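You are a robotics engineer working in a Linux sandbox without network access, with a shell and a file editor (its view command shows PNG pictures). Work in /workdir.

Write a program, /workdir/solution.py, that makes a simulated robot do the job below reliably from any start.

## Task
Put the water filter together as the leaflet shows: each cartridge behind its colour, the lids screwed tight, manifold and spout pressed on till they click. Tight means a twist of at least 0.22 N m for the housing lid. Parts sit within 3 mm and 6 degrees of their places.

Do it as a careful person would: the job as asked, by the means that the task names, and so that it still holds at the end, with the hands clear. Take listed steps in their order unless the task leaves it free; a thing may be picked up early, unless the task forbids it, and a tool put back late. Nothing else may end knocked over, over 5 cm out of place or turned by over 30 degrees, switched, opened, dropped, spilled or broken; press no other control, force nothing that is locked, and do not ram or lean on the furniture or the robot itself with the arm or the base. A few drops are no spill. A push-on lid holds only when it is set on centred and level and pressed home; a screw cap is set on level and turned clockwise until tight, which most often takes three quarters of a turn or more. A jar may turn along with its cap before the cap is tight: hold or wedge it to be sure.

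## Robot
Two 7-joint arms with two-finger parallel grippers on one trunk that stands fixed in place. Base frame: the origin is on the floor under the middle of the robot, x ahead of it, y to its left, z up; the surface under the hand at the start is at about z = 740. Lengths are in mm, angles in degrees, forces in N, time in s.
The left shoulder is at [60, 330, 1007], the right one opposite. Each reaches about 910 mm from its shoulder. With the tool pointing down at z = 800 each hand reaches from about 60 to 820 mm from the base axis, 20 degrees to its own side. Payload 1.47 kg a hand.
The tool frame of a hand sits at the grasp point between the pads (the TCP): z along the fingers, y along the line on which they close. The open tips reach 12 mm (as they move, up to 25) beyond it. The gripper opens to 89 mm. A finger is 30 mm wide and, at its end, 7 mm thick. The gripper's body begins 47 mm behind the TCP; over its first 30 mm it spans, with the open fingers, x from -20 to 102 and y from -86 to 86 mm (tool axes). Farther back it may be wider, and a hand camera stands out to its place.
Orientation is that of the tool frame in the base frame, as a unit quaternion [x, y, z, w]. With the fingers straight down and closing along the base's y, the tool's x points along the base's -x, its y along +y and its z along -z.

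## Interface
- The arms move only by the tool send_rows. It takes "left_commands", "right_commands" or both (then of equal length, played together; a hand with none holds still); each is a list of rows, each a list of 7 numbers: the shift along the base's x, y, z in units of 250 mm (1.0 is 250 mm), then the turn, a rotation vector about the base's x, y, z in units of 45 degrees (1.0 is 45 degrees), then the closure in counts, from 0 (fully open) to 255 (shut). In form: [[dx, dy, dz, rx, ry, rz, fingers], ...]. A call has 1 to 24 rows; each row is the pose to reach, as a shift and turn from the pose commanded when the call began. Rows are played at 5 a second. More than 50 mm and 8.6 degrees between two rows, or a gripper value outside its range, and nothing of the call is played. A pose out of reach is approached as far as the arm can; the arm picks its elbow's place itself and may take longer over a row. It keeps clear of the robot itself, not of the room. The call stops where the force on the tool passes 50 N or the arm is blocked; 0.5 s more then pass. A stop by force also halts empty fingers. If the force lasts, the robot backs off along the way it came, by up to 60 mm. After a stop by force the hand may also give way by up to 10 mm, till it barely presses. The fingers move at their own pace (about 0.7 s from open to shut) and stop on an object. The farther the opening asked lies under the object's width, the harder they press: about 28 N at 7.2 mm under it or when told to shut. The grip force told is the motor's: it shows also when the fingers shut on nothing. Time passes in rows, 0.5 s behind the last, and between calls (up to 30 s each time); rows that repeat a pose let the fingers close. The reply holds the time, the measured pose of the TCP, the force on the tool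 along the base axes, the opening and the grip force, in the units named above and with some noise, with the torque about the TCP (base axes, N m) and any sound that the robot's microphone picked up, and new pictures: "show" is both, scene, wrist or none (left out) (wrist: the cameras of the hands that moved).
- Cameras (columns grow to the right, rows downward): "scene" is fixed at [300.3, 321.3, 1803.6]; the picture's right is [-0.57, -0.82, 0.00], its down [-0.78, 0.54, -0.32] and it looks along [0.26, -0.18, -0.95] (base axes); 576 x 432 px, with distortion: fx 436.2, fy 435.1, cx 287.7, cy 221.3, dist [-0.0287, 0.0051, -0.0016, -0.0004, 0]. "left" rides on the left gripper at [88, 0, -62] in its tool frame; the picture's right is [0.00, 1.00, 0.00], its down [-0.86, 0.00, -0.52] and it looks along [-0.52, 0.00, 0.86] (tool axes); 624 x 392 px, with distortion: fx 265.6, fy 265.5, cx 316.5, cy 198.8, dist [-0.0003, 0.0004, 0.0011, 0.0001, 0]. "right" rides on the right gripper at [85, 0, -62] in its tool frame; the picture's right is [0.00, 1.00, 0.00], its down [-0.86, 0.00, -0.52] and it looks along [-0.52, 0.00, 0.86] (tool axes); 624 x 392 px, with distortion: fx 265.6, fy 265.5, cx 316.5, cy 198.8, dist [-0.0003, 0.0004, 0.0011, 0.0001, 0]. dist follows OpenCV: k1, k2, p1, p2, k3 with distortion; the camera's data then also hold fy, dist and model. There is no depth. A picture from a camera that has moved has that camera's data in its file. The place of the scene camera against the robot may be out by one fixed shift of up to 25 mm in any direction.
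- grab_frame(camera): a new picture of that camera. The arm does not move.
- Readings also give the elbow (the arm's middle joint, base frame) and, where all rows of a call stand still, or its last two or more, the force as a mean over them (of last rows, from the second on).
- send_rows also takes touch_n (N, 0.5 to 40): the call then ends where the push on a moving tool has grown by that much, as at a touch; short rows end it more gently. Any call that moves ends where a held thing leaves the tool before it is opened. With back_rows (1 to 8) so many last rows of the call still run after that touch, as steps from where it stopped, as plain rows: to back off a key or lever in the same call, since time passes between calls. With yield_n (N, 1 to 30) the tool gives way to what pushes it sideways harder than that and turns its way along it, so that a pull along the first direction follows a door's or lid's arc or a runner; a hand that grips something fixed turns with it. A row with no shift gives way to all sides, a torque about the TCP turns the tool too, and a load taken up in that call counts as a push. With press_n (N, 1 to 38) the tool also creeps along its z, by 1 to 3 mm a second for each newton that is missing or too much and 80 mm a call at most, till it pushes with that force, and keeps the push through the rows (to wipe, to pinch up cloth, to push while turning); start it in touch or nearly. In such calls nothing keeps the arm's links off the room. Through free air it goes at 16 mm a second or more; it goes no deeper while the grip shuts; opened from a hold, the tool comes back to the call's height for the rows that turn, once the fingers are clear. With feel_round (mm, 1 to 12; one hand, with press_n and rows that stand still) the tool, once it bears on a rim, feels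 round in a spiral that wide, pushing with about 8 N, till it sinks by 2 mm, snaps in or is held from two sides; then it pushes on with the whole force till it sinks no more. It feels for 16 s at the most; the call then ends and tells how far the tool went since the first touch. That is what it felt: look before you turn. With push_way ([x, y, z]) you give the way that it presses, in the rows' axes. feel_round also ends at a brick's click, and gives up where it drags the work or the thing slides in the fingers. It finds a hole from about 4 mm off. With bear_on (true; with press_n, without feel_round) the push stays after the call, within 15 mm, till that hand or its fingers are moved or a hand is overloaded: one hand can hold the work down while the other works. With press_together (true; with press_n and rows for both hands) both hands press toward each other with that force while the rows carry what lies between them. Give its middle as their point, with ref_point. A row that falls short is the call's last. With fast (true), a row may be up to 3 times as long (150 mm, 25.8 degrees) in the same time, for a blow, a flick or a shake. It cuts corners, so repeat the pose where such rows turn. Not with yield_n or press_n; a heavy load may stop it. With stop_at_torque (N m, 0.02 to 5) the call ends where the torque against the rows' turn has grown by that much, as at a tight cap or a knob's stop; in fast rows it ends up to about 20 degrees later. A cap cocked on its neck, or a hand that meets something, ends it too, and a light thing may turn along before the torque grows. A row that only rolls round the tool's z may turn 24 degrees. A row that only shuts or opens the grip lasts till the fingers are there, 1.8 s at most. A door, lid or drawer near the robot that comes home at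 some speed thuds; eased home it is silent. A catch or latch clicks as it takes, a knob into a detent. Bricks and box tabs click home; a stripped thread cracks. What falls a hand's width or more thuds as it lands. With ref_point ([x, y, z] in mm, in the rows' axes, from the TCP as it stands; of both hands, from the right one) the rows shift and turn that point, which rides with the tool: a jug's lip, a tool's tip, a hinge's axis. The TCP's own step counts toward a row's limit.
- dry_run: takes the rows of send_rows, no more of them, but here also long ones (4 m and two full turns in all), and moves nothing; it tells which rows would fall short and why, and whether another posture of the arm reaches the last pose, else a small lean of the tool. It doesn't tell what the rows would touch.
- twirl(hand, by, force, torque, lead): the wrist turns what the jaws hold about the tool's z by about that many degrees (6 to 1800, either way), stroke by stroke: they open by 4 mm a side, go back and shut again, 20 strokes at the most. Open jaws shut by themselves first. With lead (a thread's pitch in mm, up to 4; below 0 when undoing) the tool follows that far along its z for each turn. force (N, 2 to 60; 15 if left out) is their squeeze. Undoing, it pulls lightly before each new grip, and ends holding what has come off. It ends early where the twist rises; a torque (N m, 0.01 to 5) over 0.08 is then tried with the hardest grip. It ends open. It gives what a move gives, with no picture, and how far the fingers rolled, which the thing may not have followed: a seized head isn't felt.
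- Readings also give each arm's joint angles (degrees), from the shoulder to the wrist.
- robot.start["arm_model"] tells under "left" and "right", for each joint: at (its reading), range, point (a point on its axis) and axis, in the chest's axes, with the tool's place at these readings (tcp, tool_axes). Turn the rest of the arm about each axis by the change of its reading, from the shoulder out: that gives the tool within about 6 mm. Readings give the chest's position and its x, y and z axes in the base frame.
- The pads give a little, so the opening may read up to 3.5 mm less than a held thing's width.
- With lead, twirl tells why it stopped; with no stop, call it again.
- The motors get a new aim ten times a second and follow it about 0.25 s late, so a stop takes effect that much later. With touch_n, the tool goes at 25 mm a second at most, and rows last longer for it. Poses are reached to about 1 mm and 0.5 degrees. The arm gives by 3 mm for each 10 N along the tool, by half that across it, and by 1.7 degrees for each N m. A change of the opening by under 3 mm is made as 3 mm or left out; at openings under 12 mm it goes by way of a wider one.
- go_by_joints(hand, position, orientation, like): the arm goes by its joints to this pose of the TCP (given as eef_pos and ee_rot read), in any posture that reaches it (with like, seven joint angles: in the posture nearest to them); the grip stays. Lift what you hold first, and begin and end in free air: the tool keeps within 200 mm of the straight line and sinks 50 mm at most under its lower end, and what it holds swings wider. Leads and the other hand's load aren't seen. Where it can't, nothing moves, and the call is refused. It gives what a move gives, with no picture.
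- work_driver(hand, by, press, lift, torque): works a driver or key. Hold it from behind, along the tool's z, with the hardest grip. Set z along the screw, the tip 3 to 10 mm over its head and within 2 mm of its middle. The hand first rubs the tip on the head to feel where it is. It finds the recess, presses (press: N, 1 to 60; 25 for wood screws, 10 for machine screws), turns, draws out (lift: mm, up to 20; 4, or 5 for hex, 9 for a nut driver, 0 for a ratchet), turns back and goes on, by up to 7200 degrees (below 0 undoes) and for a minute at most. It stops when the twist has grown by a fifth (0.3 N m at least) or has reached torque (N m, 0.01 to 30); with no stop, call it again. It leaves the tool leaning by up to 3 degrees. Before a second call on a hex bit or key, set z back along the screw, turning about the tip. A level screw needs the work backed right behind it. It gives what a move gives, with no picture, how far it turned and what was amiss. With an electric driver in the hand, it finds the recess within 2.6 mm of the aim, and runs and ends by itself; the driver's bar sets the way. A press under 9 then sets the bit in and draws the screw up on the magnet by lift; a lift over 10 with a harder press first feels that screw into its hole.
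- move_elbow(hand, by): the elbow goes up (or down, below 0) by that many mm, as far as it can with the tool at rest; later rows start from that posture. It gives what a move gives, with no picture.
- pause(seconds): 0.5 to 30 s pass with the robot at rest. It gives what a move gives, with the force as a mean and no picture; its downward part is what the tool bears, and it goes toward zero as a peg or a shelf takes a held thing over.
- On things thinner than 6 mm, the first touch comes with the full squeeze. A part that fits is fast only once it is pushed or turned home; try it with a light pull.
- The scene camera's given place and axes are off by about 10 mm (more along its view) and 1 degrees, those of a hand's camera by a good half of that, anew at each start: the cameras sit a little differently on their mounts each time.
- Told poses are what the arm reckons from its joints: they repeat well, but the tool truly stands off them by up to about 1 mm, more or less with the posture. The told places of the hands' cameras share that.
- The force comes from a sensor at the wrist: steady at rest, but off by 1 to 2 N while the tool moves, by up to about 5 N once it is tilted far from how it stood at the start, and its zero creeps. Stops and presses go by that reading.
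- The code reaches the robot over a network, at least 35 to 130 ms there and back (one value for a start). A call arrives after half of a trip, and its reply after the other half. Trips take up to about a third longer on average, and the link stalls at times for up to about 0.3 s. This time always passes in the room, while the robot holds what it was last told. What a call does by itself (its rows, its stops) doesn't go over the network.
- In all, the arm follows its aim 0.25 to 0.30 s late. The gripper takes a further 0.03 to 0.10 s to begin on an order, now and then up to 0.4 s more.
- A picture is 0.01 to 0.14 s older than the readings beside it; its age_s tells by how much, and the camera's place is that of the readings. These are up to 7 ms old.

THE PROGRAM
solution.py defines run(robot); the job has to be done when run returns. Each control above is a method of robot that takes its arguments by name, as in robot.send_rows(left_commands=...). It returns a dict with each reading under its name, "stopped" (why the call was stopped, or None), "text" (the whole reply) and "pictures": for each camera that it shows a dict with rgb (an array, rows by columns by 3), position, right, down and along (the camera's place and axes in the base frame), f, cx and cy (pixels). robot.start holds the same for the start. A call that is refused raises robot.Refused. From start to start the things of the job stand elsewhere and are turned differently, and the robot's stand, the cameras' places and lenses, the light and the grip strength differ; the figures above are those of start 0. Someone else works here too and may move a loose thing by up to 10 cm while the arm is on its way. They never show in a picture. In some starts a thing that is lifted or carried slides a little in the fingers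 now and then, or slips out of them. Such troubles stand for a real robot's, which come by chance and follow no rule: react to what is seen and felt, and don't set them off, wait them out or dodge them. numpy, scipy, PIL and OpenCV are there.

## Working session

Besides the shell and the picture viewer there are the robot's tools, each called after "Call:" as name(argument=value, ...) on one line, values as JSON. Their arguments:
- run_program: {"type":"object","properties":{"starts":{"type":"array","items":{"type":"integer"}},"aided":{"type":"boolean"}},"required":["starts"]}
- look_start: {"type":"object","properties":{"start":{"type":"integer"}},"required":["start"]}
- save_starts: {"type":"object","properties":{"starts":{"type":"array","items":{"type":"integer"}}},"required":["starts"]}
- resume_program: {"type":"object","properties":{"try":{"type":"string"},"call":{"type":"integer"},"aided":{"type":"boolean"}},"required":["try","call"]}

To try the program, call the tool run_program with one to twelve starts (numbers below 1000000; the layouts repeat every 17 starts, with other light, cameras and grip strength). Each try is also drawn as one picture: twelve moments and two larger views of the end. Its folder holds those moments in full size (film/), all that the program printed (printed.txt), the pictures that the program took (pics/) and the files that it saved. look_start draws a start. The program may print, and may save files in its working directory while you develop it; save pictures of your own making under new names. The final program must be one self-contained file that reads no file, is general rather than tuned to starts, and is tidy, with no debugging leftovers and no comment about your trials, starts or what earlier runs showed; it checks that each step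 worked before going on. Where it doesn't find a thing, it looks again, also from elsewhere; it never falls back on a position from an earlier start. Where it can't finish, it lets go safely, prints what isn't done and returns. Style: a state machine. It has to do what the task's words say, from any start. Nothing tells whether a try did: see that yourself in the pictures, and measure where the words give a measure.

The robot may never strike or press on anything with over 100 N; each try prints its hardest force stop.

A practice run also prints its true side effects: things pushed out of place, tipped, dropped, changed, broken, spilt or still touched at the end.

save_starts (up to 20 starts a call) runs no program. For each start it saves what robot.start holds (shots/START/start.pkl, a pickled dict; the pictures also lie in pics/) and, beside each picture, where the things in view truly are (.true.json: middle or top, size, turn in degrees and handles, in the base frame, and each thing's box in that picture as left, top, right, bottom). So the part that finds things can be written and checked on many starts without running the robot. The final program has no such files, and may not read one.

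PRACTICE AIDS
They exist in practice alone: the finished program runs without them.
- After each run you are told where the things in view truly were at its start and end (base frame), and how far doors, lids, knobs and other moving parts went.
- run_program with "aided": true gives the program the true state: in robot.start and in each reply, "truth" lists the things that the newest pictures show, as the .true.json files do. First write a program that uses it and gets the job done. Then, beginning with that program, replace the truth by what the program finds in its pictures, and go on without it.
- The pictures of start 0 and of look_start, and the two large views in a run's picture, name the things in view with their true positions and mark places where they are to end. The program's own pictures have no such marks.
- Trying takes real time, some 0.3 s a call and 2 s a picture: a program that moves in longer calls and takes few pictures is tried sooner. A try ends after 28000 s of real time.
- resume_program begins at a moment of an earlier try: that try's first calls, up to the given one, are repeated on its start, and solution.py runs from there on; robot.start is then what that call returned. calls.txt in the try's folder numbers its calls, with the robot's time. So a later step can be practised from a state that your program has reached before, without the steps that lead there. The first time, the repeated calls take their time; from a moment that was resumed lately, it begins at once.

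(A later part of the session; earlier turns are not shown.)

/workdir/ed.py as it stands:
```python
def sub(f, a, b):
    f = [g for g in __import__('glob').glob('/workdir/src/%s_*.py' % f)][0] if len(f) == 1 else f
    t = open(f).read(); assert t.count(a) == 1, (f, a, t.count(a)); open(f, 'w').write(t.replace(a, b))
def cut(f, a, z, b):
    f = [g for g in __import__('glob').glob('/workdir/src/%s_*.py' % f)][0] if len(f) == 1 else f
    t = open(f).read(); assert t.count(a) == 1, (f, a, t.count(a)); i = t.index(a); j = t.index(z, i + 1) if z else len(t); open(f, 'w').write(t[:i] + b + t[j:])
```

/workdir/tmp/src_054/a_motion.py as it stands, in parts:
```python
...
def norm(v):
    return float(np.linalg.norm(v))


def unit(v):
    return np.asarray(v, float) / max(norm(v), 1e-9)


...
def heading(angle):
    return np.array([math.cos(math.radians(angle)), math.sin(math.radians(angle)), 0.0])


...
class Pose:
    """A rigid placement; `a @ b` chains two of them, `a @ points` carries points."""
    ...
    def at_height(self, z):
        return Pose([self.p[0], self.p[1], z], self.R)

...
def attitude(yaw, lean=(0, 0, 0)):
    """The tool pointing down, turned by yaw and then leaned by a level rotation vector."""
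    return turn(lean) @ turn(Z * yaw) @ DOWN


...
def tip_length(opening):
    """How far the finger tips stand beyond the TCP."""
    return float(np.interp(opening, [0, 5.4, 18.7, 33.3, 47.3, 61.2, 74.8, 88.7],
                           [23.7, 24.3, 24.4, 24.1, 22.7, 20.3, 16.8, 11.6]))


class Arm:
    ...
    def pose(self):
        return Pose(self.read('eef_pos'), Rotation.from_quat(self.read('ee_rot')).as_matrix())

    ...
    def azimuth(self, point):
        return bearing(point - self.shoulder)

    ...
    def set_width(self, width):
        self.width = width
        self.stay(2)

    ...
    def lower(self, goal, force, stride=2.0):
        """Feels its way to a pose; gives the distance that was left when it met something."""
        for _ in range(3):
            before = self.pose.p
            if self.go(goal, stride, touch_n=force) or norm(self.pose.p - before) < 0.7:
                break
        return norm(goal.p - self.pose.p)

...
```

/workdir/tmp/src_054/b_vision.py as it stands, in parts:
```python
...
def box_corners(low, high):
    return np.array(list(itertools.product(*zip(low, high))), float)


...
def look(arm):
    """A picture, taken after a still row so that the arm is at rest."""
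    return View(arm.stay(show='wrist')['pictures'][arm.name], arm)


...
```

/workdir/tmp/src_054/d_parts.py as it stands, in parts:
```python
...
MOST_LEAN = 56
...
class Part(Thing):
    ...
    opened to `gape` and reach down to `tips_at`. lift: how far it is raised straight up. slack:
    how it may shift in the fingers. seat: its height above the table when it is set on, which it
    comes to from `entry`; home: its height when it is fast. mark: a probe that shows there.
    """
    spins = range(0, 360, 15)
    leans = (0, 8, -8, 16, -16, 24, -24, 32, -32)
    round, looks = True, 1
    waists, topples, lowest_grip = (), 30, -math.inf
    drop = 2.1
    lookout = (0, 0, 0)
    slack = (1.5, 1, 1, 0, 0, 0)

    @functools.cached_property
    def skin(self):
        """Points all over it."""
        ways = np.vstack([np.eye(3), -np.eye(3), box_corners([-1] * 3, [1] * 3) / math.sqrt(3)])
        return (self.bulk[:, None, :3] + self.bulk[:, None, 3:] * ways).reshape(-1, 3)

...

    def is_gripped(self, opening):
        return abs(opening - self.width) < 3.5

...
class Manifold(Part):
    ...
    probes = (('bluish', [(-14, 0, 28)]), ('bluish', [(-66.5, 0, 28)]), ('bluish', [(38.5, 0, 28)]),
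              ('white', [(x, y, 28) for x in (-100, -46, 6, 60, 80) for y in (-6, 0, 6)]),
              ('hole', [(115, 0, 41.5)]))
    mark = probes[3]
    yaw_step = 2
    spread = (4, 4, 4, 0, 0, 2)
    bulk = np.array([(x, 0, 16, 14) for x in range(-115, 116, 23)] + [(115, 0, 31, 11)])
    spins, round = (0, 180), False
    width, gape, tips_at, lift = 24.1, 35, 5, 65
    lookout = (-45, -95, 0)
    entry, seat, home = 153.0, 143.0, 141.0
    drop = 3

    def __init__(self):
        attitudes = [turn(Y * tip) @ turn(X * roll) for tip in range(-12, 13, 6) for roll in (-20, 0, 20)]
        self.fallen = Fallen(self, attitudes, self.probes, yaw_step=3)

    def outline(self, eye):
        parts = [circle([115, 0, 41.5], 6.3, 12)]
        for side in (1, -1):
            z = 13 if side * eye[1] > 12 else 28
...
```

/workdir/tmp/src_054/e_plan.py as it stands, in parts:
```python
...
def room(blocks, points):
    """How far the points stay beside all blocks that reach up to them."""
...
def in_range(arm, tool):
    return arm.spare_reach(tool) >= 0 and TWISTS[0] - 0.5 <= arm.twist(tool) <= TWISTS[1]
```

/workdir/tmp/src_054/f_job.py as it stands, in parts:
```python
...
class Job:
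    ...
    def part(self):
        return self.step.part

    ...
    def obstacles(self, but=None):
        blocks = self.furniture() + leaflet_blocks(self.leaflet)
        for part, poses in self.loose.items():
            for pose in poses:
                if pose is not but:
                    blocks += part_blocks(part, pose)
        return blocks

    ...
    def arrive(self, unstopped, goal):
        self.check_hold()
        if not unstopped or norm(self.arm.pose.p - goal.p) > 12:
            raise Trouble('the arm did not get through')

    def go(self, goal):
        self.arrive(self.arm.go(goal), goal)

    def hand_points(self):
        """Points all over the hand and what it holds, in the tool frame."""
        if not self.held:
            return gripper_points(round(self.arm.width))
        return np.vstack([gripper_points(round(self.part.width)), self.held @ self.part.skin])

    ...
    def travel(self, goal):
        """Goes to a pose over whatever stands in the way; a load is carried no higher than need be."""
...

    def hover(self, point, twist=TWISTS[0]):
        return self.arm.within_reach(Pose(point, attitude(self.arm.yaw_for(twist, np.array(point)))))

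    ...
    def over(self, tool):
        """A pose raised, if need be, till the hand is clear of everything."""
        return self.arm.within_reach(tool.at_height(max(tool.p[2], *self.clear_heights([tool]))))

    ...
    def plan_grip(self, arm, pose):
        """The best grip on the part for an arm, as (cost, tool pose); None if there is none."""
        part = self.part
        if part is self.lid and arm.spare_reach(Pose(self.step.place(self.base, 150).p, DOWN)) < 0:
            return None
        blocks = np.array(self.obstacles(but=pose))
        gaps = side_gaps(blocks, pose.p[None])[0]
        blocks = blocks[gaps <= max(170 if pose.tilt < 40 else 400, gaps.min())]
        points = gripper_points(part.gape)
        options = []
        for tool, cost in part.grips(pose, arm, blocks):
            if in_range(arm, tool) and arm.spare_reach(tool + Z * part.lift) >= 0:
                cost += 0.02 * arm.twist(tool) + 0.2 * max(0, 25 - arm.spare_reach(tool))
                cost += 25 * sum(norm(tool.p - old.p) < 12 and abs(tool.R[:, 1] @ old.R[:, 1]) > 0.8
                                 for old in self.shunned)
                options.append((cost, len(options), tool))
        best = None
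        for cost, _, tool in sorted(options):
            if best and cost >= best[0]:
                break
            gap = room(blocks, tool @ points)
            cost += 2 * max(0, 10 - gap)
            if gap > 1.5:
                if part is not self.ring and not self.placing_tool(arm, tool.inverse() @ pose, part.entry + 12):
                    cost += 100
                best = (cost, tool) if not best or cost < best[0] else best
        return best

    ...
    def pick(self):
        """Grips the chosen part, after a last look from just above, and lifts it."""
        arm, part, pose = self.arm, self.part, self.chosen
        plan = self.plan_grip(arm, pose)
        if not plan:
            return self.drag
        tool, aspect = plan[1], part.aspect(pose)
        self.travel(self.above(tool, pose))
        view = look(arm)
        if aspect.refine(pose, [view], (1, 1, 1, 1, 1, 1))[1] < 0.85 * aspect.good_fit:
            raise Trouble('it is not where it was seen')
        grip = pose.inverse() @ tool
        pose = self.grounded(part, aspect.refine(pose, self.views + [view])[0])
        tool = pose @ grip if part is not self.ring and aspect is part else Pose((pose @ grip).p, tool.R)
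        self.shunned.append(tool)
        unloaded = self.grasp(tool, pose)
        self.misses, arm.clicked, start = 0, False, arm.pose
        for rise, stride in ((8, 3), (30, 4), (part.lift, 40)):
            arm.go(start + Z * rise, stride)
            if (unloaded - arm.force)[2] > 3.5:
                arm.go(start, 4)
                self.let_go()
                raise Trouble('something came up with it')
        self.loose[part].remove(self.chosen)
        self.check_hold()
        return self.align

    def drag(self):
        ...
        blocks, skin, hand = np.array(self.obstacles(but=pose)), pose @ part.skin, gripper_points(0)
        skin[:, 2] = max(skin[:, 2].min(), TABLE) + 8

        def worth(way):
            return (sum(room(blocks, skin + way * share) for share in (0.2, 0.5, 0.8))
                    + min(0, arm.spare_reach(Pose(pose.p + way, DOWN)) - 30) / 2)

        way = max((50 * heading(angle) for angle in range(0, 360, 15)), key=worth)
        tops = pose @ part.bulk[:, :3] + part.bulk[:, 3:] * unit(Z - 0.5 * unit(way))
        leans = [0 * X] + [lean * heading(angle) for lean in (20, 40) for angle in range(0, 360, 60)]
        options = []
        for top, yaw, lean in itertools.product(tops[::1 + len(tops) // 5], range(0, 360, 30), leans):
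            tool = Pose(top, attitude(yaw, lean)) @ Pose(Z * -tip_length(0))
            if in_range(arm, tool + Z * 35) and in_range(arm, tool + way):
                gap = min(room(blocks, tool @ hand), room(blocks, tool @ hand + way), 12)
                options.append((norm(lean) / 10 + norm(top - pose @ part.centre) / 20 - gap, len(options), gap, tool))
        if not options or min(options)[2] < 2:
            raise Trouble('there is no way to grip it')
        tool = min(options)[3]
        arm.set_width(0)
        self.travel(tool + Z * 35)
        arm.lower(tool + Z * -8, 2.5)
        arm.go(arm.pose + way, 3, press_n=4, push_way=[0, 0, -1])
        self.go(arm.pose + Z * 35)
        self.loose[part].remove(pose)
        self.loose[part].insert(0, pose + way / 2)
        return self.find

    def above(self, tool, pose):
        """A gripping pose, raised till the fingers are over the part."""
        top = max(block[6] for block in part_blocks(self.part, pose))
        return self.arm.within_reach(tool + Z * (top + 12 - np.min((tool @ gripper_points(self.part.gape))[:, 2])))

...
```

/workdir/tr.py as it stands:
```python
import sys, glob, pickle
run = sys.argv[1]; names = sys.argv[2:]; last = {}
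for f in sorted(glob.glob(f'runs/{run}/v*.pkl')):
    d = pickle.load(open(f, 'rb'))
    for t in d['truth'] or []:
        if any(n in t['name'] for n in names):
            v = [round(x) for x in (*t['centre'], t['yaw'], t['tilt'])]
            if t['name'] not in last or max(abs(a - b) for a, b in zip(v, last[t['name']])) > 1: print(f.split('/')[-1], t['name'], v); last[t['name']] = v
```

```bash
cd /workdir && cat src/b_vision.py; ls tmp | head -80; grep -n "manifold" runs/049_start*/log.txt | grep -A1 pick | head -30; grep -A1 "pick \[manifold" runs/054_start*/log.txt | grep tool
```

```text
from src.a_motion import *  # dev


def box_corners(low, high):
    return np.array(list(itertools.product(*zip(low, high))), float)


def gripper_pieces(opening):
    """The gripper and the wrist as convex pieces in the tool frame: fingers and their links first."""
    half, tip = opening / 2, tip_length(opening)
    elbow = np.interp(opening, [0, 44, 88], [50, 71, 87]), -np.interp(opening, [0, 44, 88], [40, 48, 70])
    pieces = []
    for side in (1, -1):
        flip = np.array([1, side, 1])
        pieces.append(flip * box_corners([-15, half, tip - 10], [15, half + 7, tip]))
        pieces.append(flip * box_corners([-15, half, tip - 42], [15, half + 14, tip - 10]))
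        pieces.append(flip * np.array([(x, *corner) for x in (-12, 12) for corner in
                                       ((half + 15, tip - 40), elbow, (50, elbow[1] - 25), (half - 2, -47),
                                        (half, tip - 40))]))
    pieces.append(box_corners([-30, -54, -160], [32, 54, -47]))
    pieces.append(box_corners([74, -14, -100], [112, 14, -62]))
    pieces.append(box_corners([-58, -18, -120], [-30, 18, -80]))
    pieces.append(box_corners([-50, -50, -330], [50, 50, -160]))
    return pieces


# ---------------------------------------------------------------------------------------------
# Pictures
# ---------------------------------------------------------------------------------------------

def ramp(x, low, high):
    return np.clip((x - low) / (high - low), 0, 1)


class View:
    """A hand camera's picture, with the tool's pose when it was taken."""

    def __init__(self, picture, arm):
        self.arm = arm
        axes = np.array([picture['right'], picture['down'], picture['along']], float).T
        self.tool = Pose(arm.pose.p, Rotation.from_matrix(axes @ CAMERA.R.T).as_matrix())
        self.rgb = cv2.GaussianBlur(np.asarray(picture['rgb'], np.float32), (0, 0), 0.6)
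        self.focus = np.array([picture['f'], picture.get('fy', picture['f'])], float)
        self.middle = np.array([picture['cx'], picture['cy']], float)
        self.distortion = np.array(picture.get('dist', np.zeros(5)), float)
        self.clear = np.zeros(self.rgb.shape[:2], np.float32)       # 1 where the room is in sight
        self.clear[3:-3, 3:-3] = 1
        for piece in gripper_pieces(arm.opening)[:6]:
            self.hide(arm.camera.inverse() @ piece)

    @property
    def camera(self):
        return self.tool @ self.arm.camera

    def pixels(self, points):
        """Where points given in the camera's frame show in the picture."""
        depth = np.maximum(points[..., 2], 1.0)
        x, y = np.clip(points[..., 0] / depth, -3, 3), np.clip(points[..., 1] / depth, -3, 3)
        k1, k2, p1, p2, _ = self.distortion
        r2 = x * x + y * y
        scale = 1 + r2 * (k1 + k2 * r2)
        return np.stack([x * scale + 2 * p1 * x * y + p2 * (r2 + 2 * x * x),
                         y * scale + 2 * p2 * x * y + p1 * (r2 + 2 * y * y)], -1) * self.focus + self.middle

    def project(self, points):
        return self.pixels(self.camera.inverse() @ points)

    def sample(self, image, pixels):
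        flat = pixels.reshape(-1, 2).astype(np.float32)
        padded = np.resize(flat, (-(-len(flat) // 512), 512, 2))
        values = cv2.remap(image, padded, None, cv2.INTER_LINEAR)
        return values.reshape(-1, *image.shape[2:])[:len(flat)].reshape(pixels.shape[:-1] + image.shape[2:])

    def maps(self):
        """How far each pixel is of each colour, from 0 to 1."""
        rgb = cv2.GaussianBlur(self.rgb, (0, 0), 0.5) / self.arm.white + 0.02
        light = rgb[..., 1]
        r, b = np.log(rgb[..., 0] / light), np.log(rgb[..., 2] / light)
        tint = np.hypot(r + 0.02, b - 0.03)
        red = ramp(r + b, 0.2, 0.55) * ramp(rgb[..., 0], 0.1, 0.2)
        grey = np.log(light)
        return {'red': cv2.dilate(red, np.ones((3, 3))),
                'redness': (self.rgb / self.arm.white) @ np.float32([150, -250, 100]),
                'tealness': (self.rgb / self.arm.white) @ np.float32([-150, 150, 0]),
                'orange': ramp(-b, 0.25, 0.4) * ramp(r, 0.15, 0.25),
                'blue': ramp(b, 0.12, 0.25) * ramp(-r, 0.15, 0.3),
                'bluish': cv2.dilate(ramp(b, 0.06, 0.12) * ramp(b - r, 0.15, 0.3), np.ones((3, 3))),
                'teal': ramp(-r - np.abs(b), 0.06, 0.14),
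                'white': ramp(-tint, -0.14, -0.09) * ramp(light, 0.36, 0.5),
                'black': ramp(-tint, -0.25, -0.15) * ramp(-light, -0.7, -0.58),
                'hole': ramp(cv2.dilate(grey, np.ones((9, 9))) - grey, 0.25, 0.6),
                'metal': cv2.dilate(ramp(cv2.morphologyEx(grey, cv2.MORPH_GRADIENT, np.ones((5, 5))), 0.15, 0.35)
                                    * ramp(r, -0.12, -0.04) * ramp(-np.abs(b), -0.25, -0.15), np.ones((5, 5))),
                'vivid': (self.rgb / self.arm.white) @ np.float32([[80, 300, 0], [80, -300, -300], [80, 0, 300]]),
                'rgb': self.rgb}

    def hide(self, corners):
        """Rules out what lies behind a convex thing, given in the camera's frame."""
        hull = cv2.convexHull(self.pixels(corners).astype(np.int32))
        cv2.fillConvexPoly(self.clear, hull, 0)
        cv2.polylines(self.clear, [hull], True, 0, 5)


def look(arm):
    """A picture, taken after a still row so that the arm is at rest."""
    return View(arm.stay(show='wrist')['pictures'][arm.name], arm)


def level_grid(middle, radius, step):
    """Points on a level square; rows run along y and columns along x."""
    span = np.arange(-radius, radius + step / 2, step)
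    return middle + span[None, :, None] * X + span[:, None, None] * Y


# ---------------------------------------------------------------------------------------------
# Fitting outlines to edges
# ---------------------------------------------------------------------------------------------
# An outline is an array with one row for each point: its place, and the way the edge runs there.

def circle(middle, radius, count=32, facing=0.0, spread=180.0):
    angles = np.radians(facing + spread * (2 * (np.arange(count) + 0.5) / count - 1))
    c, s = np.cos(angles), np.sin(angles)
    return np.c_[np.add(middle, radius * np.c_[c, s, 0 * c]), -s, c, 0 * c]


def line(a, b, count=8):
    return np.c_[np.linspace(a, b, count), np.tile(unit(np.subtract(b, a)), (count, 1))]


def flanks(foot, radius, height, eye, count=8):
    """The two lines along which an upright cylinder is seen to end."""
    way = eye - foot
    half = math.degrees(math.acos(min(radius / max(norm(way[:2]), 1e-6), 1.0)))
    ends = [foot + radius * heading(bearing(way) + sign * half) for sign in (1, -1)]
    return np.vstack([line(end, end + Z * height, count) for end in ends])


def cylinder(radius, height, eye):
    """The border of an upright cylinder against what lies behind it."""
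    ends = [circle(Z * z, radius, 12, bearing(eye) + 180 * beyond, 65)
            for z, beyond in ((0, eye[2] < 0), (height, eye[2] > height))]
    return np.vstack([*ends, flanks(Z * 5, radius, height - 10, eye, round(height / 7))])


def find_edges(view, place, outline, reach, signal):
    """The strongest edge within `reach` pixels of each outline point.

    A signal of one channel counts only where it is higher to the left of the outline.
    """
    points = outline[:, :3]
    at = view.pixels(place @ points)
    along = view.pixels(place @ (points + 0.1 * outline[:, 3:])) - at
    along /= np.maximum(np.linalg.norm(along, axis=1, keepdims=True), 1e-9)
    across = along[:, ::-1] * [-1, 1]
    offsets = np.arange(-reach - 1, reach + 1.01, 0.5)
    spots = at[:, None] + offsets[:, None] * across[:, None]
    profile = sum(view.sample(view.maps[signal], spots + k * along[:, None]) for k in (-1, 0, 1)) / 3
    profile = profile.reshape(len(at), len(offsets), -1)
    fall = profile[:, :-2] - profile[:, 2:]
    slope = fall[..., 0] if fall.shape[2] == 1 else np.linalg.norm(fall, axis=2)
    before, here, after = slope[:, :-2], slope[:, 1:-1], slope[:, 2:]
    offsets = offsets[2:-2]
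    worth = here * ((here >= before) & (here > after)) * np.exp(-0.7 * (offsets / reach) ** 2)
    rows, best = np.arange(len(at)), worth.argmax(1)
    before, here, after = before[rows, best], here[rows, best], after[rows, best]
    offset = offsets[best] + 0.25 * (after - before) / np.maximum(2 * here - before - after, 1e-6)
    seen = view.sample(view.clear, at) > 0.5
    found = seen & (worth[rows, best] > 2.5)
    return points[found], (at + offset[:, None] * across)[found], across[found], seen.sum()


def fit(placing, spread, outline, views, reaches=(5, 3, 2, 1.5), signal='rgb'):
    """Adjusts some unknowns until an outline lies on the pictures' edges.

    placing(x, view) is the thing's pose in that view's camera, spread the doubt of each unknown
    and outline(eye) the thing's edges as seen from a point in its own frame. Gives the unknowns
    and the share of the outline that lies on an edge.
    """
    spread = np.array(spread, float)
    free = np.eye(len(spread))[spread > 0] * spread
    y = np.zeros(len(free))

    def misses(y):
        return np.concatenate([((view.pixels(placing(y @ free, view) @ points) - at) * across).sum(1)
                               for view, (points, at, across, _) in zip(views, edges)])

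    for reach in reaches:
        places = [placing(y @ free, view) for view in views]
        edges = [find_edges(view, place, outline(place.inverse().p), reach, signal)
                 for view, place in zip(views, places)]
        scale = 0.25 * reach
        for _ in range(5):
            miss = misses(y)
            slopes = np.array([misses(y + 1e-3 * e) - miss for e in np.eye(len(y))]) / 1e-3
            weighted = slopes / (1 + (miss / scale) ** 2)
            y = y - np.linalg.solve(weighted @ slopes.T + np.eye(len(y)), weighted @ miss + y)
    seen = sum(edge[3] for edge in edges)
    return y @ free, np.sum(np.abs(misses(y)) < 0.7) / max(seen, 30)


def refine(pose, spread, outline, views, **options):
    """Fits the pose of a thing at rest."""
    step, quality = fit(lambda x, view: view.camera.inverse() @ pose.nudged(x), spread, outline, views, **options)
    return pose.nudged(step), quality
a.png
b.png
c.png
cal.pk
scene0.png
scene1.png
scene2.png
sp_old.txt
src_036
src_054
t10.pk
runs/049_start19/log.txt:118:#337 725s pick [manifold]
runs/049_start19/log.txt:120:#347 740s align [manifold]
--
runs/049_start20/log.txt:110:#347 772s pick [manifold]
runs/049_start20/log.txt:112:#354 786s align [manifold]
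--
runs/049_start21/log.txt:113:#367 798s pick [manifold]
runs/049_start21/log.txt:115:   > manifold: it is not where it was seen
--
runs/049_start21/log.txt:123:#392 854s pick [manifold]
runs/049_start21/log.txt:125:#403 876s align [manifold]
--
runs/049_start22/log.txt:119:#360 817s pick [manifold]
runs/049_start22/log.txt:121:#369 837s align [manifold]
--
runs/049_start23/log.txt:127:#404 837s pick [manifold]
runs/049_start23/log.txt:129:#414 852s align [manifold]
--
runs/049_start24/log.txt:120:#387 835s pick [manifold]
runs/049_start24/log.txt:122:#397 848s align [manifold]
--
runs/049_start25/log.txt:147:#428 967s pick [manifold]
runs/049_start25/log.txt:149:#438 982s align [manifold]
--
runs/049_start26/log.txt:127:#385 818s pick [manifold]
runs/049_start26/log.txt:129:#394 838s align [manifold]
--
runs/049_start28/log.txt:149:#467 996s pick [manifold]
runs/049_start28/log.txt:151:#474 1008s align [manifold]
runs/054_start29/log.txt-   tool [ 591.9 -216.4  775.3] lean [ 0. -0.  0.] twist 102 opening 23.6 held [ 0.1  0.  29. ]
runs/054_start30/log.txt-   tool [ 631.5 -257.6  775.3] lean [ 0. -0.  0.] twist 91 opening 24.2 held [ 0.2  0.  29.9]
runs/054_start31/log.txt-   tool [ 532.6 -312.7  775.3] lean [ 0. -0.  0.] twist 97 opening 24.0 held [ 0.2  0.  29.6]
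runs/054_start32/log.txt-   tool [ 599.6 -110.6  775.3] lean [ 0. -0.  0.] twist 129 opening 24.0 held [-0.1  0.  29.3]
runs/054_start33/log.txt-   tool [ 542.9 -191.9  775.3] lean [ 0. -0.  0.] twist 108 opening 24.2 held [ 0.7  0.  29.9]
runs/054_start35/log.txt-   tool [ 576.2 -308.7  775.3] lean [ 0. -0.  0.] twist 90 opening 23.6 held [ 0.4  0.  29.2]
runs/054_start36/log.txt-   tool [ 549.9 -261.3  775.3] lean [ 0. -0.  0.] twist 98 opening 23.5 held [-0.5  0.  29.3]
runs/054_start38/log.txt-   tool [ 594.1 -263.8  775.3] lean [ 0. -0.  0.] twist 98 opening 24.0 held [ 0.2  0.  28.6]
runs/054_start44/log.txt-   tool [ 479.  -109.6  779.3] lean [24.  -1.1  0. ] twist 120 opening 24.0 held [-7.5  0.  32.1]
runs/054_start45/log.txt-   tool [ 540.5 -214.5  775.3] lean [ 0. -0.  0.] twist 103 opening 24.0 held [-0.4  0.  29.9]
```

```bash
cd /workdir && sed -n '/^#1[5-9][0-9] /,/^#23[0-9] /p' runs/054_start30/log.txt | head -60; ls runs/054_start30 | grep -E "^[jv]0(1[6-9]|20)"; sed -n 172,190p runs/054_start30/calls.txt | cut -c1-220
```

```text
#160 275s align [sealing ring on housing 1]
   hold [ -0.1 -23.4  22.6] d [-0.3  0.1 -0.3] [ 0.4 -1.8 -0.2] before err [ 0.7  0.4 -0.4] tilt 0.2/0 after err [ 0.7  0.8 -0. ] tilt 1.7/0 0.72
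   hold [  0.  -23.4  22.4] d [ 0.1 -0.  -0.2] [-0.1  0.3  0.1] before err [ 1.  -0.4  0.1] tilt 0.2/2 after err [ 0.9 -0.4  0.3] tilt 0.5/2 0.66
#168 286s set_on [sealing ring on housing 1]
   foot [0.6 0.1 0.4]
#172 292s check [sealing ring on housing 1]
   q 0.78 off [ 0.4 -0.   0.5] err [-0.6  0.3  1. ] tilt 0.1/0 high 315
#176 297s find [sealing ring on housing 2]
   left [712.1  51.6 742.5] err [ 0.1 -0.4  0.5] tilt 0.0/0
#180 304s pick [sealing ring on housing 2]
   #181 send_rows stopped: stopped in row 11 (left hand): the force on the tool passed its limit at 50 N (the readings are from after the 
   TROUBLE the arm did not get through left [692.7  42.  792.8] 88.9
   > sealing ring on housing 2: the arm did not get through
#181 308s recover [sealing ring on housing 2]
#183 311s find [sealing ring on housing 2]
   left [712.1  51.6 742.5] err [ 0.1 -0.4  0.5] tilt 0.0/0
#187 322s pick [sealing ring on housing 2]
   #188 send_rows stopped: stopped in row 10 (left hand): the force on the tool passed its limit at 50 N (the readings are from after the 
   TROUBLE the arm did not get through left [690.8  40.6 802.9] 88.9
   > sealing ring on housing 2: the arm did not get through
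#188 325s recover [sealing ring on housing 2]
#190 328s find [sealing ring on housing 2]
   left [712.1  51.7 742.5] err [ 0.1 -0.3  0.5] tilt 0.0/0
#194 338s pick [sealing ring on housing 2]
   tool [691.1  39.6 764.4] lean [ 0. -0.  0.] twist 145 opening 9.0 held [  0.1 -23.5  23.1]
#211 358s align [sealing ring on housing 2]
   hold [ -0.7 -22.9  22.6] d [-0.7  0.6 -0.6] [ 1.  -1.1 -0.7] before err [ 0.5 -0.7 -0.4] tilt 0.1/0 after err [-0.4 -0.4  0.2] tilt 1.5/0 0.87
   hold [ -0.6 -23.   22.5] d [ 0.1 -0.1 -0.1] [-0.1  0.5  0. ] before err [0.9 0.6 0.2] tilt 0.1/2 after err [0.8 0.5 0.3] tilt 0.6/2 0.63
#220 371s set_on [sealing ring on housing 2]
   foot [ 0.5 -0.7  0.5]
#224 376s check [sealing ring on housing 2]
   q 0.79 off [ 0.7 -1.   0.7] err [ 0.2 -0.3  1.2] tilt 0.3/0 high 11
#228 382s find [sealing ring on housing 3]
   left [804.3 369.9 742.5] err [ 0.3 -0.1  0.5] tilt 0.0/0
#232 391s pick [sealing ring on housing 3]
j0160_align.pk
j0168_set_on.pk
j0172_check.pk
j0176_find.pk
j0180_pick.pk
j0181_recover.pk
j0183_find.pk
j0187_pick.pk
j0188_recover.pk
j0190_find.pk
j0194_pick.pk
v0161_align_sealing.pkl
v0163_align_sealing.pkl
v0174_check_sealing.pkl
v0176_check_sealing.pkl
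v0178_find_sealing.pkl
v0180_find_sealing.pkl
v0185_find_sealing.pkl
v0187_find_sealing.pkl
v0192_find_sealing.pkl
v0194_find_sealing.pkl
v0196_pick_sealing.pkl
172 291.8 s send_rows
173 293.2 s send_rows
174 294.0 s send_rows
175 295.8 s send_rows
176 296.6 s send_rows
177 299.1 s send_rows
178 299.9 s send_rows
179 303.5 s send_rows
180 304.3 s send_rows
181 307.6 s send_rows
182 308.6 s send_rows
183 310.8 s send_rows
184 316.2 s send_rows
185 316.9 s send_rows
186 320.7 s send_rows
187 321.5 s send_rows
188 324.6 s send_rows
189 325.5 s send_rows
190 327.7 s send_rows
```

```bash
cd /workdir && sed -n '/^#1[5-9][0-9] /,$p' runs/054_start42/log.txt | cut -c1-170 | head -120; python tr.py 054_start42 ring | head -60
```

```text
#150 250s check [sealing ring on housing 1]
   q 0.6 off [ 0.7 -0.1 10. ] err [-0.9 -0.7  0.5] tilt 21.3/19 high 206
#154 256s level_ring [sealing ring on housing 1]
#166 275s check [sealing ring on housing 1]
   q 0.62 off [0.  0.6 0.2] err [-0.5 -1.   0.7] tilt 0.6/0 high 177
#170 281s find [sealing ring on housing 2]
   left [845.3 397.5 751.1] err [ 0.3 -0.5  0.1] tilt 17.1/17
#174 289s pick [sealing ring on housing 2]
   TROUBLE it is not where it was seen left [844.6 372.9 801.9] 88.8
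   > sealing ring on housing 2: it is not where it was seen
#176 295s recover [sealing ring on housing 2]
#178 299s find [sealing ring on housing 2]
   TROUBLE it is not where it was seen left [755.8 390.  931.6] 88.8
   > sealing ring on housing 2: it is not where it was seen
#187 320s recover [sealing ring on housing 2]
#189 326s find [sealing ring on housing 2]
   left [829.4 499.3 754. ] err [ 0.4 -0.7 -0. ] tilt 25.3/26
#194 340s pick [sealing ring on housing 2]
   tool [815.8 521.3 782.5] lean [  3.6 -16.3   0. ] twist 202 opening 6.0 held [-10.8  23.5  29.4]
#212 363s align [sealing ring on housing 2]
   hold [-13.1  25.1  24.5] d [-2.3  1.6 -4.9] [-11.1   0.8   2.7] before err [ 1.3  1.4 -3.8] tilt 25.3/19 after err [-0.9 -1.5  0.4] tilt 19.1/19 1.0
#213 364s put_down [sealing ring on housing 2]
#218 374s find [sealing ring on housing 2]
   left [746.2 409.6 748.5] err [ 0.2 -1.4  0.5] tilt 0.0/0
#222 383s pick [sealing ring on housing 2]
   tool [729.3 426.5 770.4] lean [ 0. -0.  0.] twist 37 opening 9.2 held [ -0.4 -23.5  22.2]
#239 404s align [sealing ring on housing 2]
   hold [ -0.1 -23.7  21.6] d [ 0.4 -0.2 -0.6] [ 0.9 -1.1  0.5] before err [ 0.1 -0.6 -0.1] tilt 0.1/0 after err [-0.  -1.   0.5] tilt 1.4/0 0.83
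   hold [ -0.  -23.7  21.6] d [ 0. -0.  0.] [-0.   0.1  0. ] before err [ 0.4 -0.4 -0. ] tilt 0.3/1 after err [ 0.4 -0.4 -0. ] tilt 0.2/1 0.72
#245 413s set_on [sealing ring on housing 2]
   foot [ 0.3 -0.2  0.5]
#249 419s check [sealing ring on housing 2]
   q 0.76 off [ 0.9  0.6 11. ] err [ 0.2 -0.7  1.5] tilt 20.7/19 high 208
#253 424s level_ring [sealing ring on housing 2]
#264 441s check [sealing ring on housing 2]
   q 0.59 off [ 0.2 -0.9  0.6] err [-0.4 -0.4  1.1] tilt 1.5/0 high 343
#268 447s find [sealing ring on housing 3]
   left [941.7 437.3 742.5] err [0.7 0.3 0.5] tilt 0.0/0
#272 455s pick [sealing ring on housing 3]
#272 455s drag [sealing ring on housing 3]
       273 [770.0, 416.9, 834.9] [-0.1, -0.5, -0.6] 0.0 
       274 [888.1, 424.9, 809.6] [0.0, -0.2, -0.8] 0.0 
       275 [903.7, 426.1, 798.4] [-0.1, -0.6, -1.0] 0.0 
       276 [902.0, 425.6, 765.6] [-0.2, -0.3, -0.8] 0.0 stopped in row 19 (left hand): the force on the to
       277 [902.4, 424.5, 765.4] [0.1, -0.5, -0.6] 0.0 stopped in row 2 (left hand): the force on the too
       278 [902.3, 424.8, 765.3] [0.3, -0.5, -0.1] 0.0 stopped in row 3 (left hand): the force on the too
       279 [853.7, 424.3, 760.9] [3.2, -0.5, 3.9] 0.0 
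       280 [851.6, 424.6, 790.5] [0.3, -0.1, -1.5] 0.0 
#280 476s find [sealing ring on housing 3]
   left [940.8 436.6 742.5] err [-1.2 -1.4  0.5] tilt 0.0/0
#285 490s pick [sealing ring on housing 3]
#285 490s drag [sealing ring on housing 3]
       286 [773.0, 419.1, 835.7] [-0.1, -0.6, -0.5] 0.0 
       287 [887.4, 424.5, 808.9] [0.1, -0.4, -1.3] 0.0 
       288 [903.5, 425.9, 798.1] [0.1, 0.0, -1.1] 0.0 
       289 [901.8, 425.3, 765.0] [0.4, -0.3, -0.8] 0.0 stopped in row 19 (left hand): the force on the to
       290 [901.7, 424.8, 764.1] [0.6, -0.5, -0.6] 0.0 stopped in row 3 (left hand): the force on the too
       291 [901.6, 424.8, 763.9] [0.1, -0.8, -0.6] 0.0 stopped in row 3 (left hand): the force on the too
       292 [854.2, 424.8, 761.0] [3.1, -0.3, 3.2] 0.0 
       293 [849.8, 425.3, 785.9] [0.1, -0.4, -2.6] 0.0 
#293 511s find [sealing ring on housing 3]
   left [943.5 438.4 742.5] err [0.5 0.4 0.5] tilt 0.0/0
#300 529s pick [sealing ring on housing 3]
#300 529s drag [sealing ring on housing 3]
   TROUBLE there is no way to grip it left [767.2 418.2 876.2] 88.8
   > sealing ring on housing 3: there is no way to grip it
#300 529s recover [sealing ring on housing 3]
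#302 533s find [sealing ring on housing 3]
   left [943.2 438.2 742.5] err [0.2 0.2 0.5] tilt 0.0/0
#307 545s pick [sealing ring on housing 3]
#307 545s drag [sealing ring on housing 3]
   TROUBLE there is no way to grip it left [769.6 417.  834.7] 88.8
   > sealing ring on housing 3: there is no way to grip it
#307 545s recover [sealing ring on housing 3]
#309 549s find [sealing ring on housing 3]
   left [943.5 438.5 742.5] err [0.5 0.5 0.5] tilt 0.0/0
#317 566s pick [sealing ring on housing 3]
#317 566s drag [sealing ring on housing 3]
   TROUBLE there is no way to grip it left [760.2 415.2 915.6] 88.8
   > sealing ring on housing 3: there is no way to grip it
#317 566s recover [sealing ring on housing 3]
#319 570s find [sealing ring on housing 3]
   left [943.1 438.4 742.5] err [0.1 0.4 0.5] tilt 0.0/0
#328 594s pick [sealing ring on housing 3]
#328 594s drag [sealing ring on housing 3]
   TROUBLE there is no way to grip it left [754.8 415.1 915.4] 88.8
   > sealing ring on housing 3: there is no way to grip it
#328 594s recover [sealing ring on housing 3]
#330 599s find [sealing ring on housing 3]
   left [943.5 438.8 742.5] err [0.5 0.8 0.5] tilt 0.0/0
#339 621s pick [sealing ring on housing 3]
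#339 621s drag [sealing ring on housing 3]
   TROUBLE there is no way to grip it left [759.2 416.  915.8] 88.8
   > sealing ring on housing 3: there is no way to grip it
#339 621s recover [sealing ring on housing 3]
#341 626s find [sealing ring on housing 3]
   left [943.3 438.6 742.5] err [0.3 0.6 0.5] tilt 0.0/0
#350 650s pick [sealing ring on housing 3]
#350 650s drag [sealing ring on housing 3]
   TROUBLE there is no way to grip it left [754.7 415.5 915.3] 88.8
   > sealing ring on housing 3: there is no way to grip it
#350 650s recover [sealing ring on housing 3]
#352 655s find [sealing ring on housing 3]
   left [945.  440.  742.5] err [2.  2.  0.5] tilt 0.0/0
#357 669s pick [sealing ring on housing 3]
#357 669s drag [sealing ring on housing 3]
   TROUBLE there is no way to grip it left [769.8 417.4 835.6] 88.8
   > sealing ring on housing 3: there is no way to grip it
#357 669s finish [sealing ring on housing 3]
   > Not done: sealing ring on housing 3, lid on housing 1, lid on housing 2, lid on housing 3, manifold, spout
v0004_survey_white.pkl sealing ring [845, 398, 751, 77, 17]
v0004_survey_white.pkl sealing ring [829, 500, 754, -73, 26]
v0004_survey_white.pkl sealing ring [717, 516, 754, 79, 11]
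v0006_survey_white.pkl sealing ring [845, 398, 751, 77, 17]
v0006_survey_white.pkl sealing ring [829, 500, 754, -73, 26]
v0006_survey_white.pkl sealing ring [717, 516, 754, 79, 11]
v0008_survey_white.pkl sealing ring [845, 398, 751, 77, 17]
v0008_survey_white.pkl sealing ring [829, 500, 754, -73, 26]
v0008_survey_white.pkl sealing ring [717, 516, 754, 79, 11]
v0010_survey_white.pkl sealing ring [845, 398, 751, 77, 17]
v0010_survey_white.pkl sealing ring [829, 500, 754, -73, 26]
v0010_survey_white.pkl sealing ring [717, 516, 754, 79, 11]
v0012_survey_white.pkl sealing ring [845, 398, 751, 77, 17]
v0012_survey_white.pkl sealing ring [829, 500, 754, -73, 26]
v0012_survey_white.pkl sealing ring [717, 516, 754, 79, 11]
v0015_survey_white.pkl sealing ring [845, 398, 751, 77, 17]
v0015_survey_white.pkl sealing ring [829, 500, 754, -73, 26]
v0015_survey_white.pkl sealing ring [717, 516, 754, 79, 11]
v0018_survey_white.pkl sealing ring [845, 398, 751, 77, 17]
v0018_survey_white.pkl sealing ring [829, 500, 754, -73, 26]
v0018_survey_white.pkl sealing ring [717, 516, 754, 79, 11]
v0020_survey_white.pkl sealing ring [845, 398, 751, 77, 17]
v0020_survey_white.pkl sealing ring [829, 500, 754, -73, 26]
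v0020_survey_white.pkl sealing ring [717, 516, 754, 79, 11]
v0023_survey_white.pkl sealing ring [845, 398, 751, 77, 17]
v0023_survey_white.pkl sealing ring [829, 500, 754, -73, 26]
v0023_survey_white.pkl sealing ring [717, 516, 754, 79, 11]
v0025_survey_white.pkl sealing ring [845, 398, 751, 77, 17]
v0025_survey_white.pkl sealing ring [829, 500, 754, -73, 26]
v0025_survey_white.pkl sealing ring [717, 516, 754, 79, 11]
v0027_survey_white.pkl sealing ring [845, 398, 751, 77, 17]
v0027_survey_white.pkl sealing ring [829, 500, 754, -73, 26]
v0027_survey_white.pkl sealing ring [717, 516, 754, 79, 11]
v0029_survey_white.pkl sealing ring [845, 398, 751, 77, 17]
v0029_survey_white.pkl sealing ring [829, 500, 754, -73, 26]
v0029_survey_white.pkl sealing ring [717, 516, 754, 79, 11]
v0032_survey_white.pkl sealing ring [845, 398, 751, 77, 17]
v0032_survey_white.pkl sealing ring [829, 500, 754, -73, 26]
v0032_survey_white.pkl sealing ring [717, 516, 754, 79, 11]
v0035_survey_white.pkl sealing ring [845, 398, 751, 77, 17]
v0035_survey_white.pkl sealing ring [829, 500, 754, -73, 26]
v0035_survey_white.pkl sealing ring [717, 516, 754, 79, 11]
v0037_survey_white.pkl sealing ring [845, 398, 751, 77, 17]
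v0037_survey_white.pkl sealing ring [829, 500, 754, -73, 26]
v0037_survey_white.pkl sealing ring [717, 516, 754, 79, 11]
v0041_find_white.pkl sealing ring [845, 398, 751, 77, 17]
v0041_find_white.pkl sealing ring [829, 500, 754, -73, 26]
v0041_find_white.pkl sealing ring [717, 516, 754, 79, 11]
v0043_pick_white.pkl sealing ring [845, 398, 751, 77, 17]
v0043_pick_white.pkl sealing ring [829, 500, 754, -73, 26]
v0043_pick_white.pkl sealing ring [717, 516, 754, 79, 11]
v0055_align_white.pkl sealing ring [845, 398, 751, 77, 17]
v0055_align_white.pkl sealing ring [829, 500, 754, -73, 26]
v0055_align_white.pkl sealing ring [717, 516, 754, 79, 11]
v0063_check_white.pkl sealing ring [845, 398, 751, 77, 17]
v0063_check_white.pkl sealing ring [829, 500, 754, -73, 26]
v0063_check_white.pkl sealing ring [717, 516, 754, 79, 11]
v0065_check_white.pkl sealing ring [845, 398, 751, 77, 17]
v0065_check_white.pkl sealing ring [829, 500, 754, -73, 26]
v0065_check_white.pkl sealing ring [717, 516, 754, 79, 11]
```

```bash
cd /workdir && for s in 29 30 31 32 33 35 38 44 45; do echo == $s; sed -n '/pick \[spout/,$p' runs/054_start$s/log.txt | cut -c1-200 | grep -v "^#.*finish\|put together" | tail -12; done; ls runs/054_start30 | grep -v "^[jv]0"; cat runs/054_start30/printed.txt | head
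```

```text
== 29
#421 860s pick [spout]
   tool [ 667.5 -244.1  816.6] lean [-0.4 -0.1  0. ] twist 278 opening 10.0 held [ 0.   0.  71.7]
#434 881s align [spout]
#441 892s set_on [spout]
   foot [ 0.4 -0.6  0.7]
#444 898s press [spout]
   #448 heard snap ([-0.5, 0.5, -0.1], [-2.1, 0.4, 13.0])
#451 906s check [spout]
   q 0.56 off [-0.4 -1.2  1.4] err [0.6 0.9 0.7] tilt 0.5/0 high 107
== 30
#435 907s align [spout]
#442 917s set_on [spout]
   foot [ 0.  -0.4 10.9]
#444 922s feel_in [spout]
       445 [598.0, -69.2, 982.2] [-0.3, 0.0, 0.6] 10.1 stopped in row 3 (right hand): it sank and bears a
   felt {'stopped': 'stopped in row 3 (right hand): it sank and bears again, or is held from two sides; the commanded pose is now the measured one', 'time': 925.8, 'the right tool went since the first
   #445 send_rows stopped: stopped in row 3 (right hand): it sank and bears again, or is held from two sides; the commanded pose is now t 
   foot [-0.1 -1.1  0.7]
#445 926s press [spout]
   #449 heard snap ([-0.5, 0.6, 0.2], [-1.4, -0.5, 11.1])
#452 933s check [spout]
   q 0.58 off [-0.  -1.7  0.6] err [1.3 0.  0.1] tilt 1.1/0 high 289
== 31
#432 867s set_on [spout]
   foot [-0.7 -0.4 11.2]
#435 874s feel_in [spout]
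       436 [537.4, -115.3, 982.4] [-0.5, 0.6, 0.8] 9.9 stopped in row 3 (right hand): it sank and bears a
   felt {'stopped': 'stopped in row 3 (right hand): it sank and bears again, or is held from two sides; the commanded pose is now the measured one', 'time': 877.1, 'the right tool went since the first
   #436 send_rows stopped: stopped in row 3 (right hand): it sank and bears again, or is held from two sides; the commanded pose is now t 
       437 [538.9, -115.4, 982.1] [-1.3, 0.6, 0.9] 9.9 
   foot [ 0.2 -1.   0.7]
#437 878s press [spout]
   #443 heard snap ([-0.5, -0.6, 0.3], [-3.0, -0.3, 20.1])
#446 887s check [spout]
   q 0.64 off [-0.  -1.4  0.8] err [0.8 0.6 0.3] tilt 0.7/0 high 242
== 32
#430 942s align [spout]
#434 950s set_on [spout]
   foot [-0.4 -0.3 10.5]
#436 955s feel_in [spout]
       437 [556.8, 72.1, 982.6] [-0.8, -0.8, 0.7] 10.0 stopped in row 3 (right hand): it sank and bears a
   felt {'stopped': 'stopped in row 3 (right hand): it sank and bears again, or is held from two sides; the commanded pose is now the measured one', 'time': 958.9, 'the right tool went since the first
   #437 send_rows stopped: stopped in row 3 (right hand): it sank and bears again, or is held from two sides; the commanded pose is now t 
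   foot [-1.3 -0.3  0.8]
#437 959s press [spout]
   #445 heard snap ([-0.3, -0.2, -0.5], [-1.1, -1.5, 22.2])
#448 971s check [spout]
   q 0.64 off [ 0.3 -0.4  1.7] err [0.2 0.7 0.7] tilt 0.5/0 high 294
== 33
#461 927s set_on [spout]
   foot [ 0.1 -0.8 20.5]
#463 931s feel_in [spout]
       464 [500.2, -13.9, 989.3] [0.0, 0.4, 2.1] 10.1 stopped in row 3 (right hand): it sank and bears a
   felt {'stopped': 'stopped in row 3 (right hand): it sank and bears again, or is held from two sides; the commanded pose is now the measured one', 'time': 941.1, 'the right tool went since the first
   #464 send_rows stopped: stopped in row 3 (right hand): it sank and bears again, or is held from two sides; the commanded pose is now t 
       465 [507.9, -14.1, 989.2] [0.1, 0.5, 0.5] 10.1 
   foot [-0.  -0.1  7.9]
#465 942s press [spout]
   #472 heard snap ([0.2, 0.2, 0.4], [-2.1, -0.6, 23.9])
#475 953s check [spout]
   q 0.58 off [-0.2 -1.4  1.4] err [1.  0.1 0.7] tilt 0.7/0 high 260
== 35
#392 816s pick [spout]
   tool [ 652.3 -334.3  816.5] lean [-1.2 -0.3  0. ] twist 267 opening 9.9 held [ 0.7  0.  72. ]
#405 837s align [spout]
#413 849s set_on [spout]
   foot [ 1.  -0.1  0.4]
#415 854s press [spout]
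   #420 heard snap ([0.1, 0.3, 0.8], [-3.1, -1.3, 18.1])
#423 863s check [spout]
   q 0.61 off [ 1.3 -0.6 -0.1] err [ 1.4 -0.7 -1.3] tilt 0.8/0 high 183
== 38
#439 956s align [spout]
#446 966s set_on [spout]
   foot [-0.5 -0.6 10.6]
#448 972s feel_in [spout]
       449 [550.7, -74.0, 982.5] [-1.1, 0.9, 0.3] 10.0 stopped in row 3 (right hand): it sank and bears a
   felt {'stopped': 'stopped in row 3 (right hand): it sank and bears again, or is held from two sides; the commanded pose is now the measured one', 'time': 976.2, 'the right tool went since the first
   #449 send_rows stopped: stopped in row 3 (right hand): it sank and bears again, or is held from two sides; the commanded pose is now t 
   foot [-1.4 -0.4  1. ]
#449 976s press [spout]
   #456 heard snap ([1.9, -0.8, 0.7], [-2.8, -0.6, 22.5])
#459 988s check [spout]
   q 0.54 off [-0.4 -1.7  1. ] err [ 0.2 -0.2  0.5] tilt 0.7/0 high 166
== 44
   tool [ 553.1 -134.8  816.5] lean [ 0.1  0.4 -0. ] twist 294 opening 10.1 held [ 0.8  0.  72.1]
#432 896s align [spout]
#440 907s set_on [spout]
   foot [ 0.  -0.3  9.5]
#442 913s feel_in [spout]
       443 [488.2, 81.3, 981.9] [3.0, -2.5, 7.8] 10.1 
   felt {'stopped': None, 'time': 931.0, 'the right tool went since the first touch': [-0.3, -0.8, -0.3]}
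   foot [ 1.3  0.1 -0.1]
#443 931s press [spout]
   #448 heard snap ([0.0, -0.4, -0.6], [2.6, -3.6, 21.7])
#451 940s check [spout]
   q 0.59 off [ 0.1 -1.   1.8] err [0.  0.1 0.8] tilt 0.6/0 high 139
== 45
#442 878s align [spout]
#449 888s set_on [spout]
   foot [ 0.2 -0.3 10.9]
#451 894s feel_in [spout]
       452 [486.5, -23.6, 982.6] [0.6, -0.1, 0.6] 10.0 stopped in row 3 (right hand): it sank and bears a
   felt {'stopped': 'stopped in row 3 (right hand): it sank and bears again, or is held from two sides; the commanded pose is now the measured one', 'time': 897.1, 'the right tool went since the first
   #452 send_rows stopped: stopped in row 3 (right hand): it sank and bears again, or is held from two sides; the commanded pose is now t 
   foot [-0.4 -0.3  0.9]
#452 897s press [spout]
   #456 heard snap ([-0.2, -0.1, 0.0], [-0.3, -0.8, 12.1])
#459 904s check [spout]
   q 0.59 off [-0.  -1.3  0.9] err [1.3 0.2 0.3] tilt 0.9/0 high 212
calls.txt
film
film.png
log.txt
pics
printed.txt
solution.py
```

```bash
cd /workdir && cat > e.py <<'E'
from ed import *
f='src/f_job.py'; d='src/d_parts.py'
sub(f,"            if gap > 1.5:\n","            if gap > part.clearance:\n")
sub(d,"    drop = 2.1\n","    drop, clearance = 2.1, 1.5\n")
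sub(d,"width, gape, tips_at, lift = 24.1, 35, 5, 65","width, gape, tips_at, lift = 24.1, 33, 5, 65")
sub(d,"    drop = 3\n","    drop, clearance = 3, -2.5\n")
sub(f,"""        self.travel(self.above(tool, pose))
        view = look(arm)
""","""        self.approach(self.above(tool, pose))
        view = look(arm)
""")
sub(f,"""    def hover(self, point""","""    def approach(self, goal):
        \"\"\"Comes down on a pose by feel, with the fingers narrowed where there is little room.\"\"\"
        if room(self.obstacles(), goal @ self.hand_points()) < 10:
            self.arm.set_width(min(self.arm.width, self.part.gape))
        self.travel(self.over(goal.at_height(max(goal.p[2], TABLE + 125))))
        self.arrive(self.arm.go(goal, 5, touch_n=8), goal)

    def hover(self, point""")
cut(f,"        tops = pose @ part.bulk[:, :3] + part","        if not options or min(options)[2] < 2:","""        outward = arm.azimuth(pose.p)
        leans = [0 * X] + [lean * heading(outward + 30 + 60 * k) for lean in (20, 40, MOST_LEAN) for k in range(6)]
        end = box_corners([-15, -7, tip_length(0)], [15, 7, tip_length(0)])
        options = []
        for spot, yaw, lean in itertools.product(part.handles(pose, unit(way)), range(0, 360, 30), leans):
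            tool = Pose(R=attitude(outward + yaw, lean))
            corners = tool @ end
            tool += spot - corners[corners[:, 2] < corners[:, 2].min() + 1].mean(0)
            if in_range(arm, tool + Z * 35) and in_range(arm, tool) and in_range(arm, tool + way):
                gap = min(room(blocks, tool @ hand), room(blocks, tool @ hand + way), 12)
                options.append((norm(lean) / 10 + norm(spot - pose @ part.centre) / 20 - gap, len(options), gap, tool))
""")
sub(f,"""        self.travel(tool + Z * 35)
        arm.lower(tool + Z * -8, 2.5)""","""        self.approach(tool + Z * 35)
        arm.lower(tool + Z * -8, 2.5)""")
sub(d,"""    def is_gripped(self, opening):
        return abs(""","""    def handles(self, pose, way):
        \"\"\"Points on which to set a finger tip to draw it along a way.\"\"\"
        tops = pose @ self.bulk[:, :3] + self.bulk[:, 3:] * unit(Z - 0.5 * way)
        return tops[::1 + len(tops) // 5]

    def is_gripped(self, opening):
        return abs(""")
sub(d,"""    def is_gripped(self, opening):
        return 2.5 <""","""    def handles(self, pose, way):
        return [pose.p + way * step for step in (0, 8, 14)] if pose.tilt < 40 else super().handles(pose, way)

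    def is_gripped(self, opening):
        return 2.5 <""")
E
cat ed.py; python e.py; sed -n '/def drag/,/def above/p' src/f_job.py; ./stub.sh ", resume='054_start42', most=200"
```

```text
def sub(f, a, b):
    f = [g for g in __import__('glob').glob('/workdir/src/%s_*.py' % f)][0] if len(f) == 1 else f
    t = open(f).read(); assert t.count(a) == 1, (f, a, t.count(a)); open(f, 'w').write(t.replace(a, b))
def cut(f, a, z, b):
    f = [g for g in __import__('glob').glob('/workdir/src/%s_*.py' % f)][0] if len(f) == 1 else f
    t = open(f).read(); assert t.count(a) == 1, (f, a, t.count(a)); i = t.index(a); j = t.index(z, i + 1) if z else len(t); open(f, 'w').write(t[:i] + b + t[j:])
    def drag(self):
        """Draws a part that is too hemmed in to be gripped toward free room, under the tips of the shut fingers."""
        arm, part, pose = self.arm, self.part, self.chosen
        blocks, skin, hand = np.array(self.obstacles(but=pose)), pose @ part.skin, gripper_points(0)
        skin[:, 2] = max(skin[:, 2].min(), TABLE) + 8

        def worth(way):
            return (sum(room(blocks, skin + way * share) for share in (0.2, 0.5, 0.8))
                    + min(0, arm.spare_reach(Pose(pose.p + way, DOWN)) - 30) / 2)

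        way = max((50 * heading(angle) for angle in range(0, 360, 15)), key=worth)
        outward = arm.azimuth(pose.p)
        leans = [0 * X] + [lean * heading(outward + 30 + 60 * k) for lean in (20, 40, MOST_LEAN) for k in range(6)]
        end = box_corners([-15, -7, tip_length(0)], [15, 7, tip_length(0)])
        options = []
        for spot, yaw, lean in itertools.product(part.handles(pose, unit(way)), range(0, 360, 30), leans):
            tool = Pose(R=attitude(outward + yaw, lean))
            corners = tool @ end
            tool += spot - corners[corners[:, 2] < corners[:, 2].min() + 1].mean(0)
            if in_range(arm, tool + Z * 35) and in_range(arm, tool) and in_range(arm, tool + way):
                gap = min(room(blocks, tool @ hand), room(blocks, tool @ hand + way), 12)
                options.append((norm(lean) / 10 + norm(spot - pose @ part.centre) / 20 - gap, len(options), gap, tool))
        if not options or min(options)[2] < 2:
            raise Trouble('there is no way to grip it')
        tool = min(options)[3]
        arm.set_width(0)
        self.approach(tool + Z * 35)
        arm.lower(tool + Z * -8, 2.5)
        arm.go(arm.pose + way, 3, press_n=4, push_way=[0, 0, -1])
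        self.go(arm.pose + Z * 35)
        self.loose[part].remove(pose)
        self.loose[part].insert(0, pose + way / 2)
        return self.find

    def above(self, tool, pose):
```

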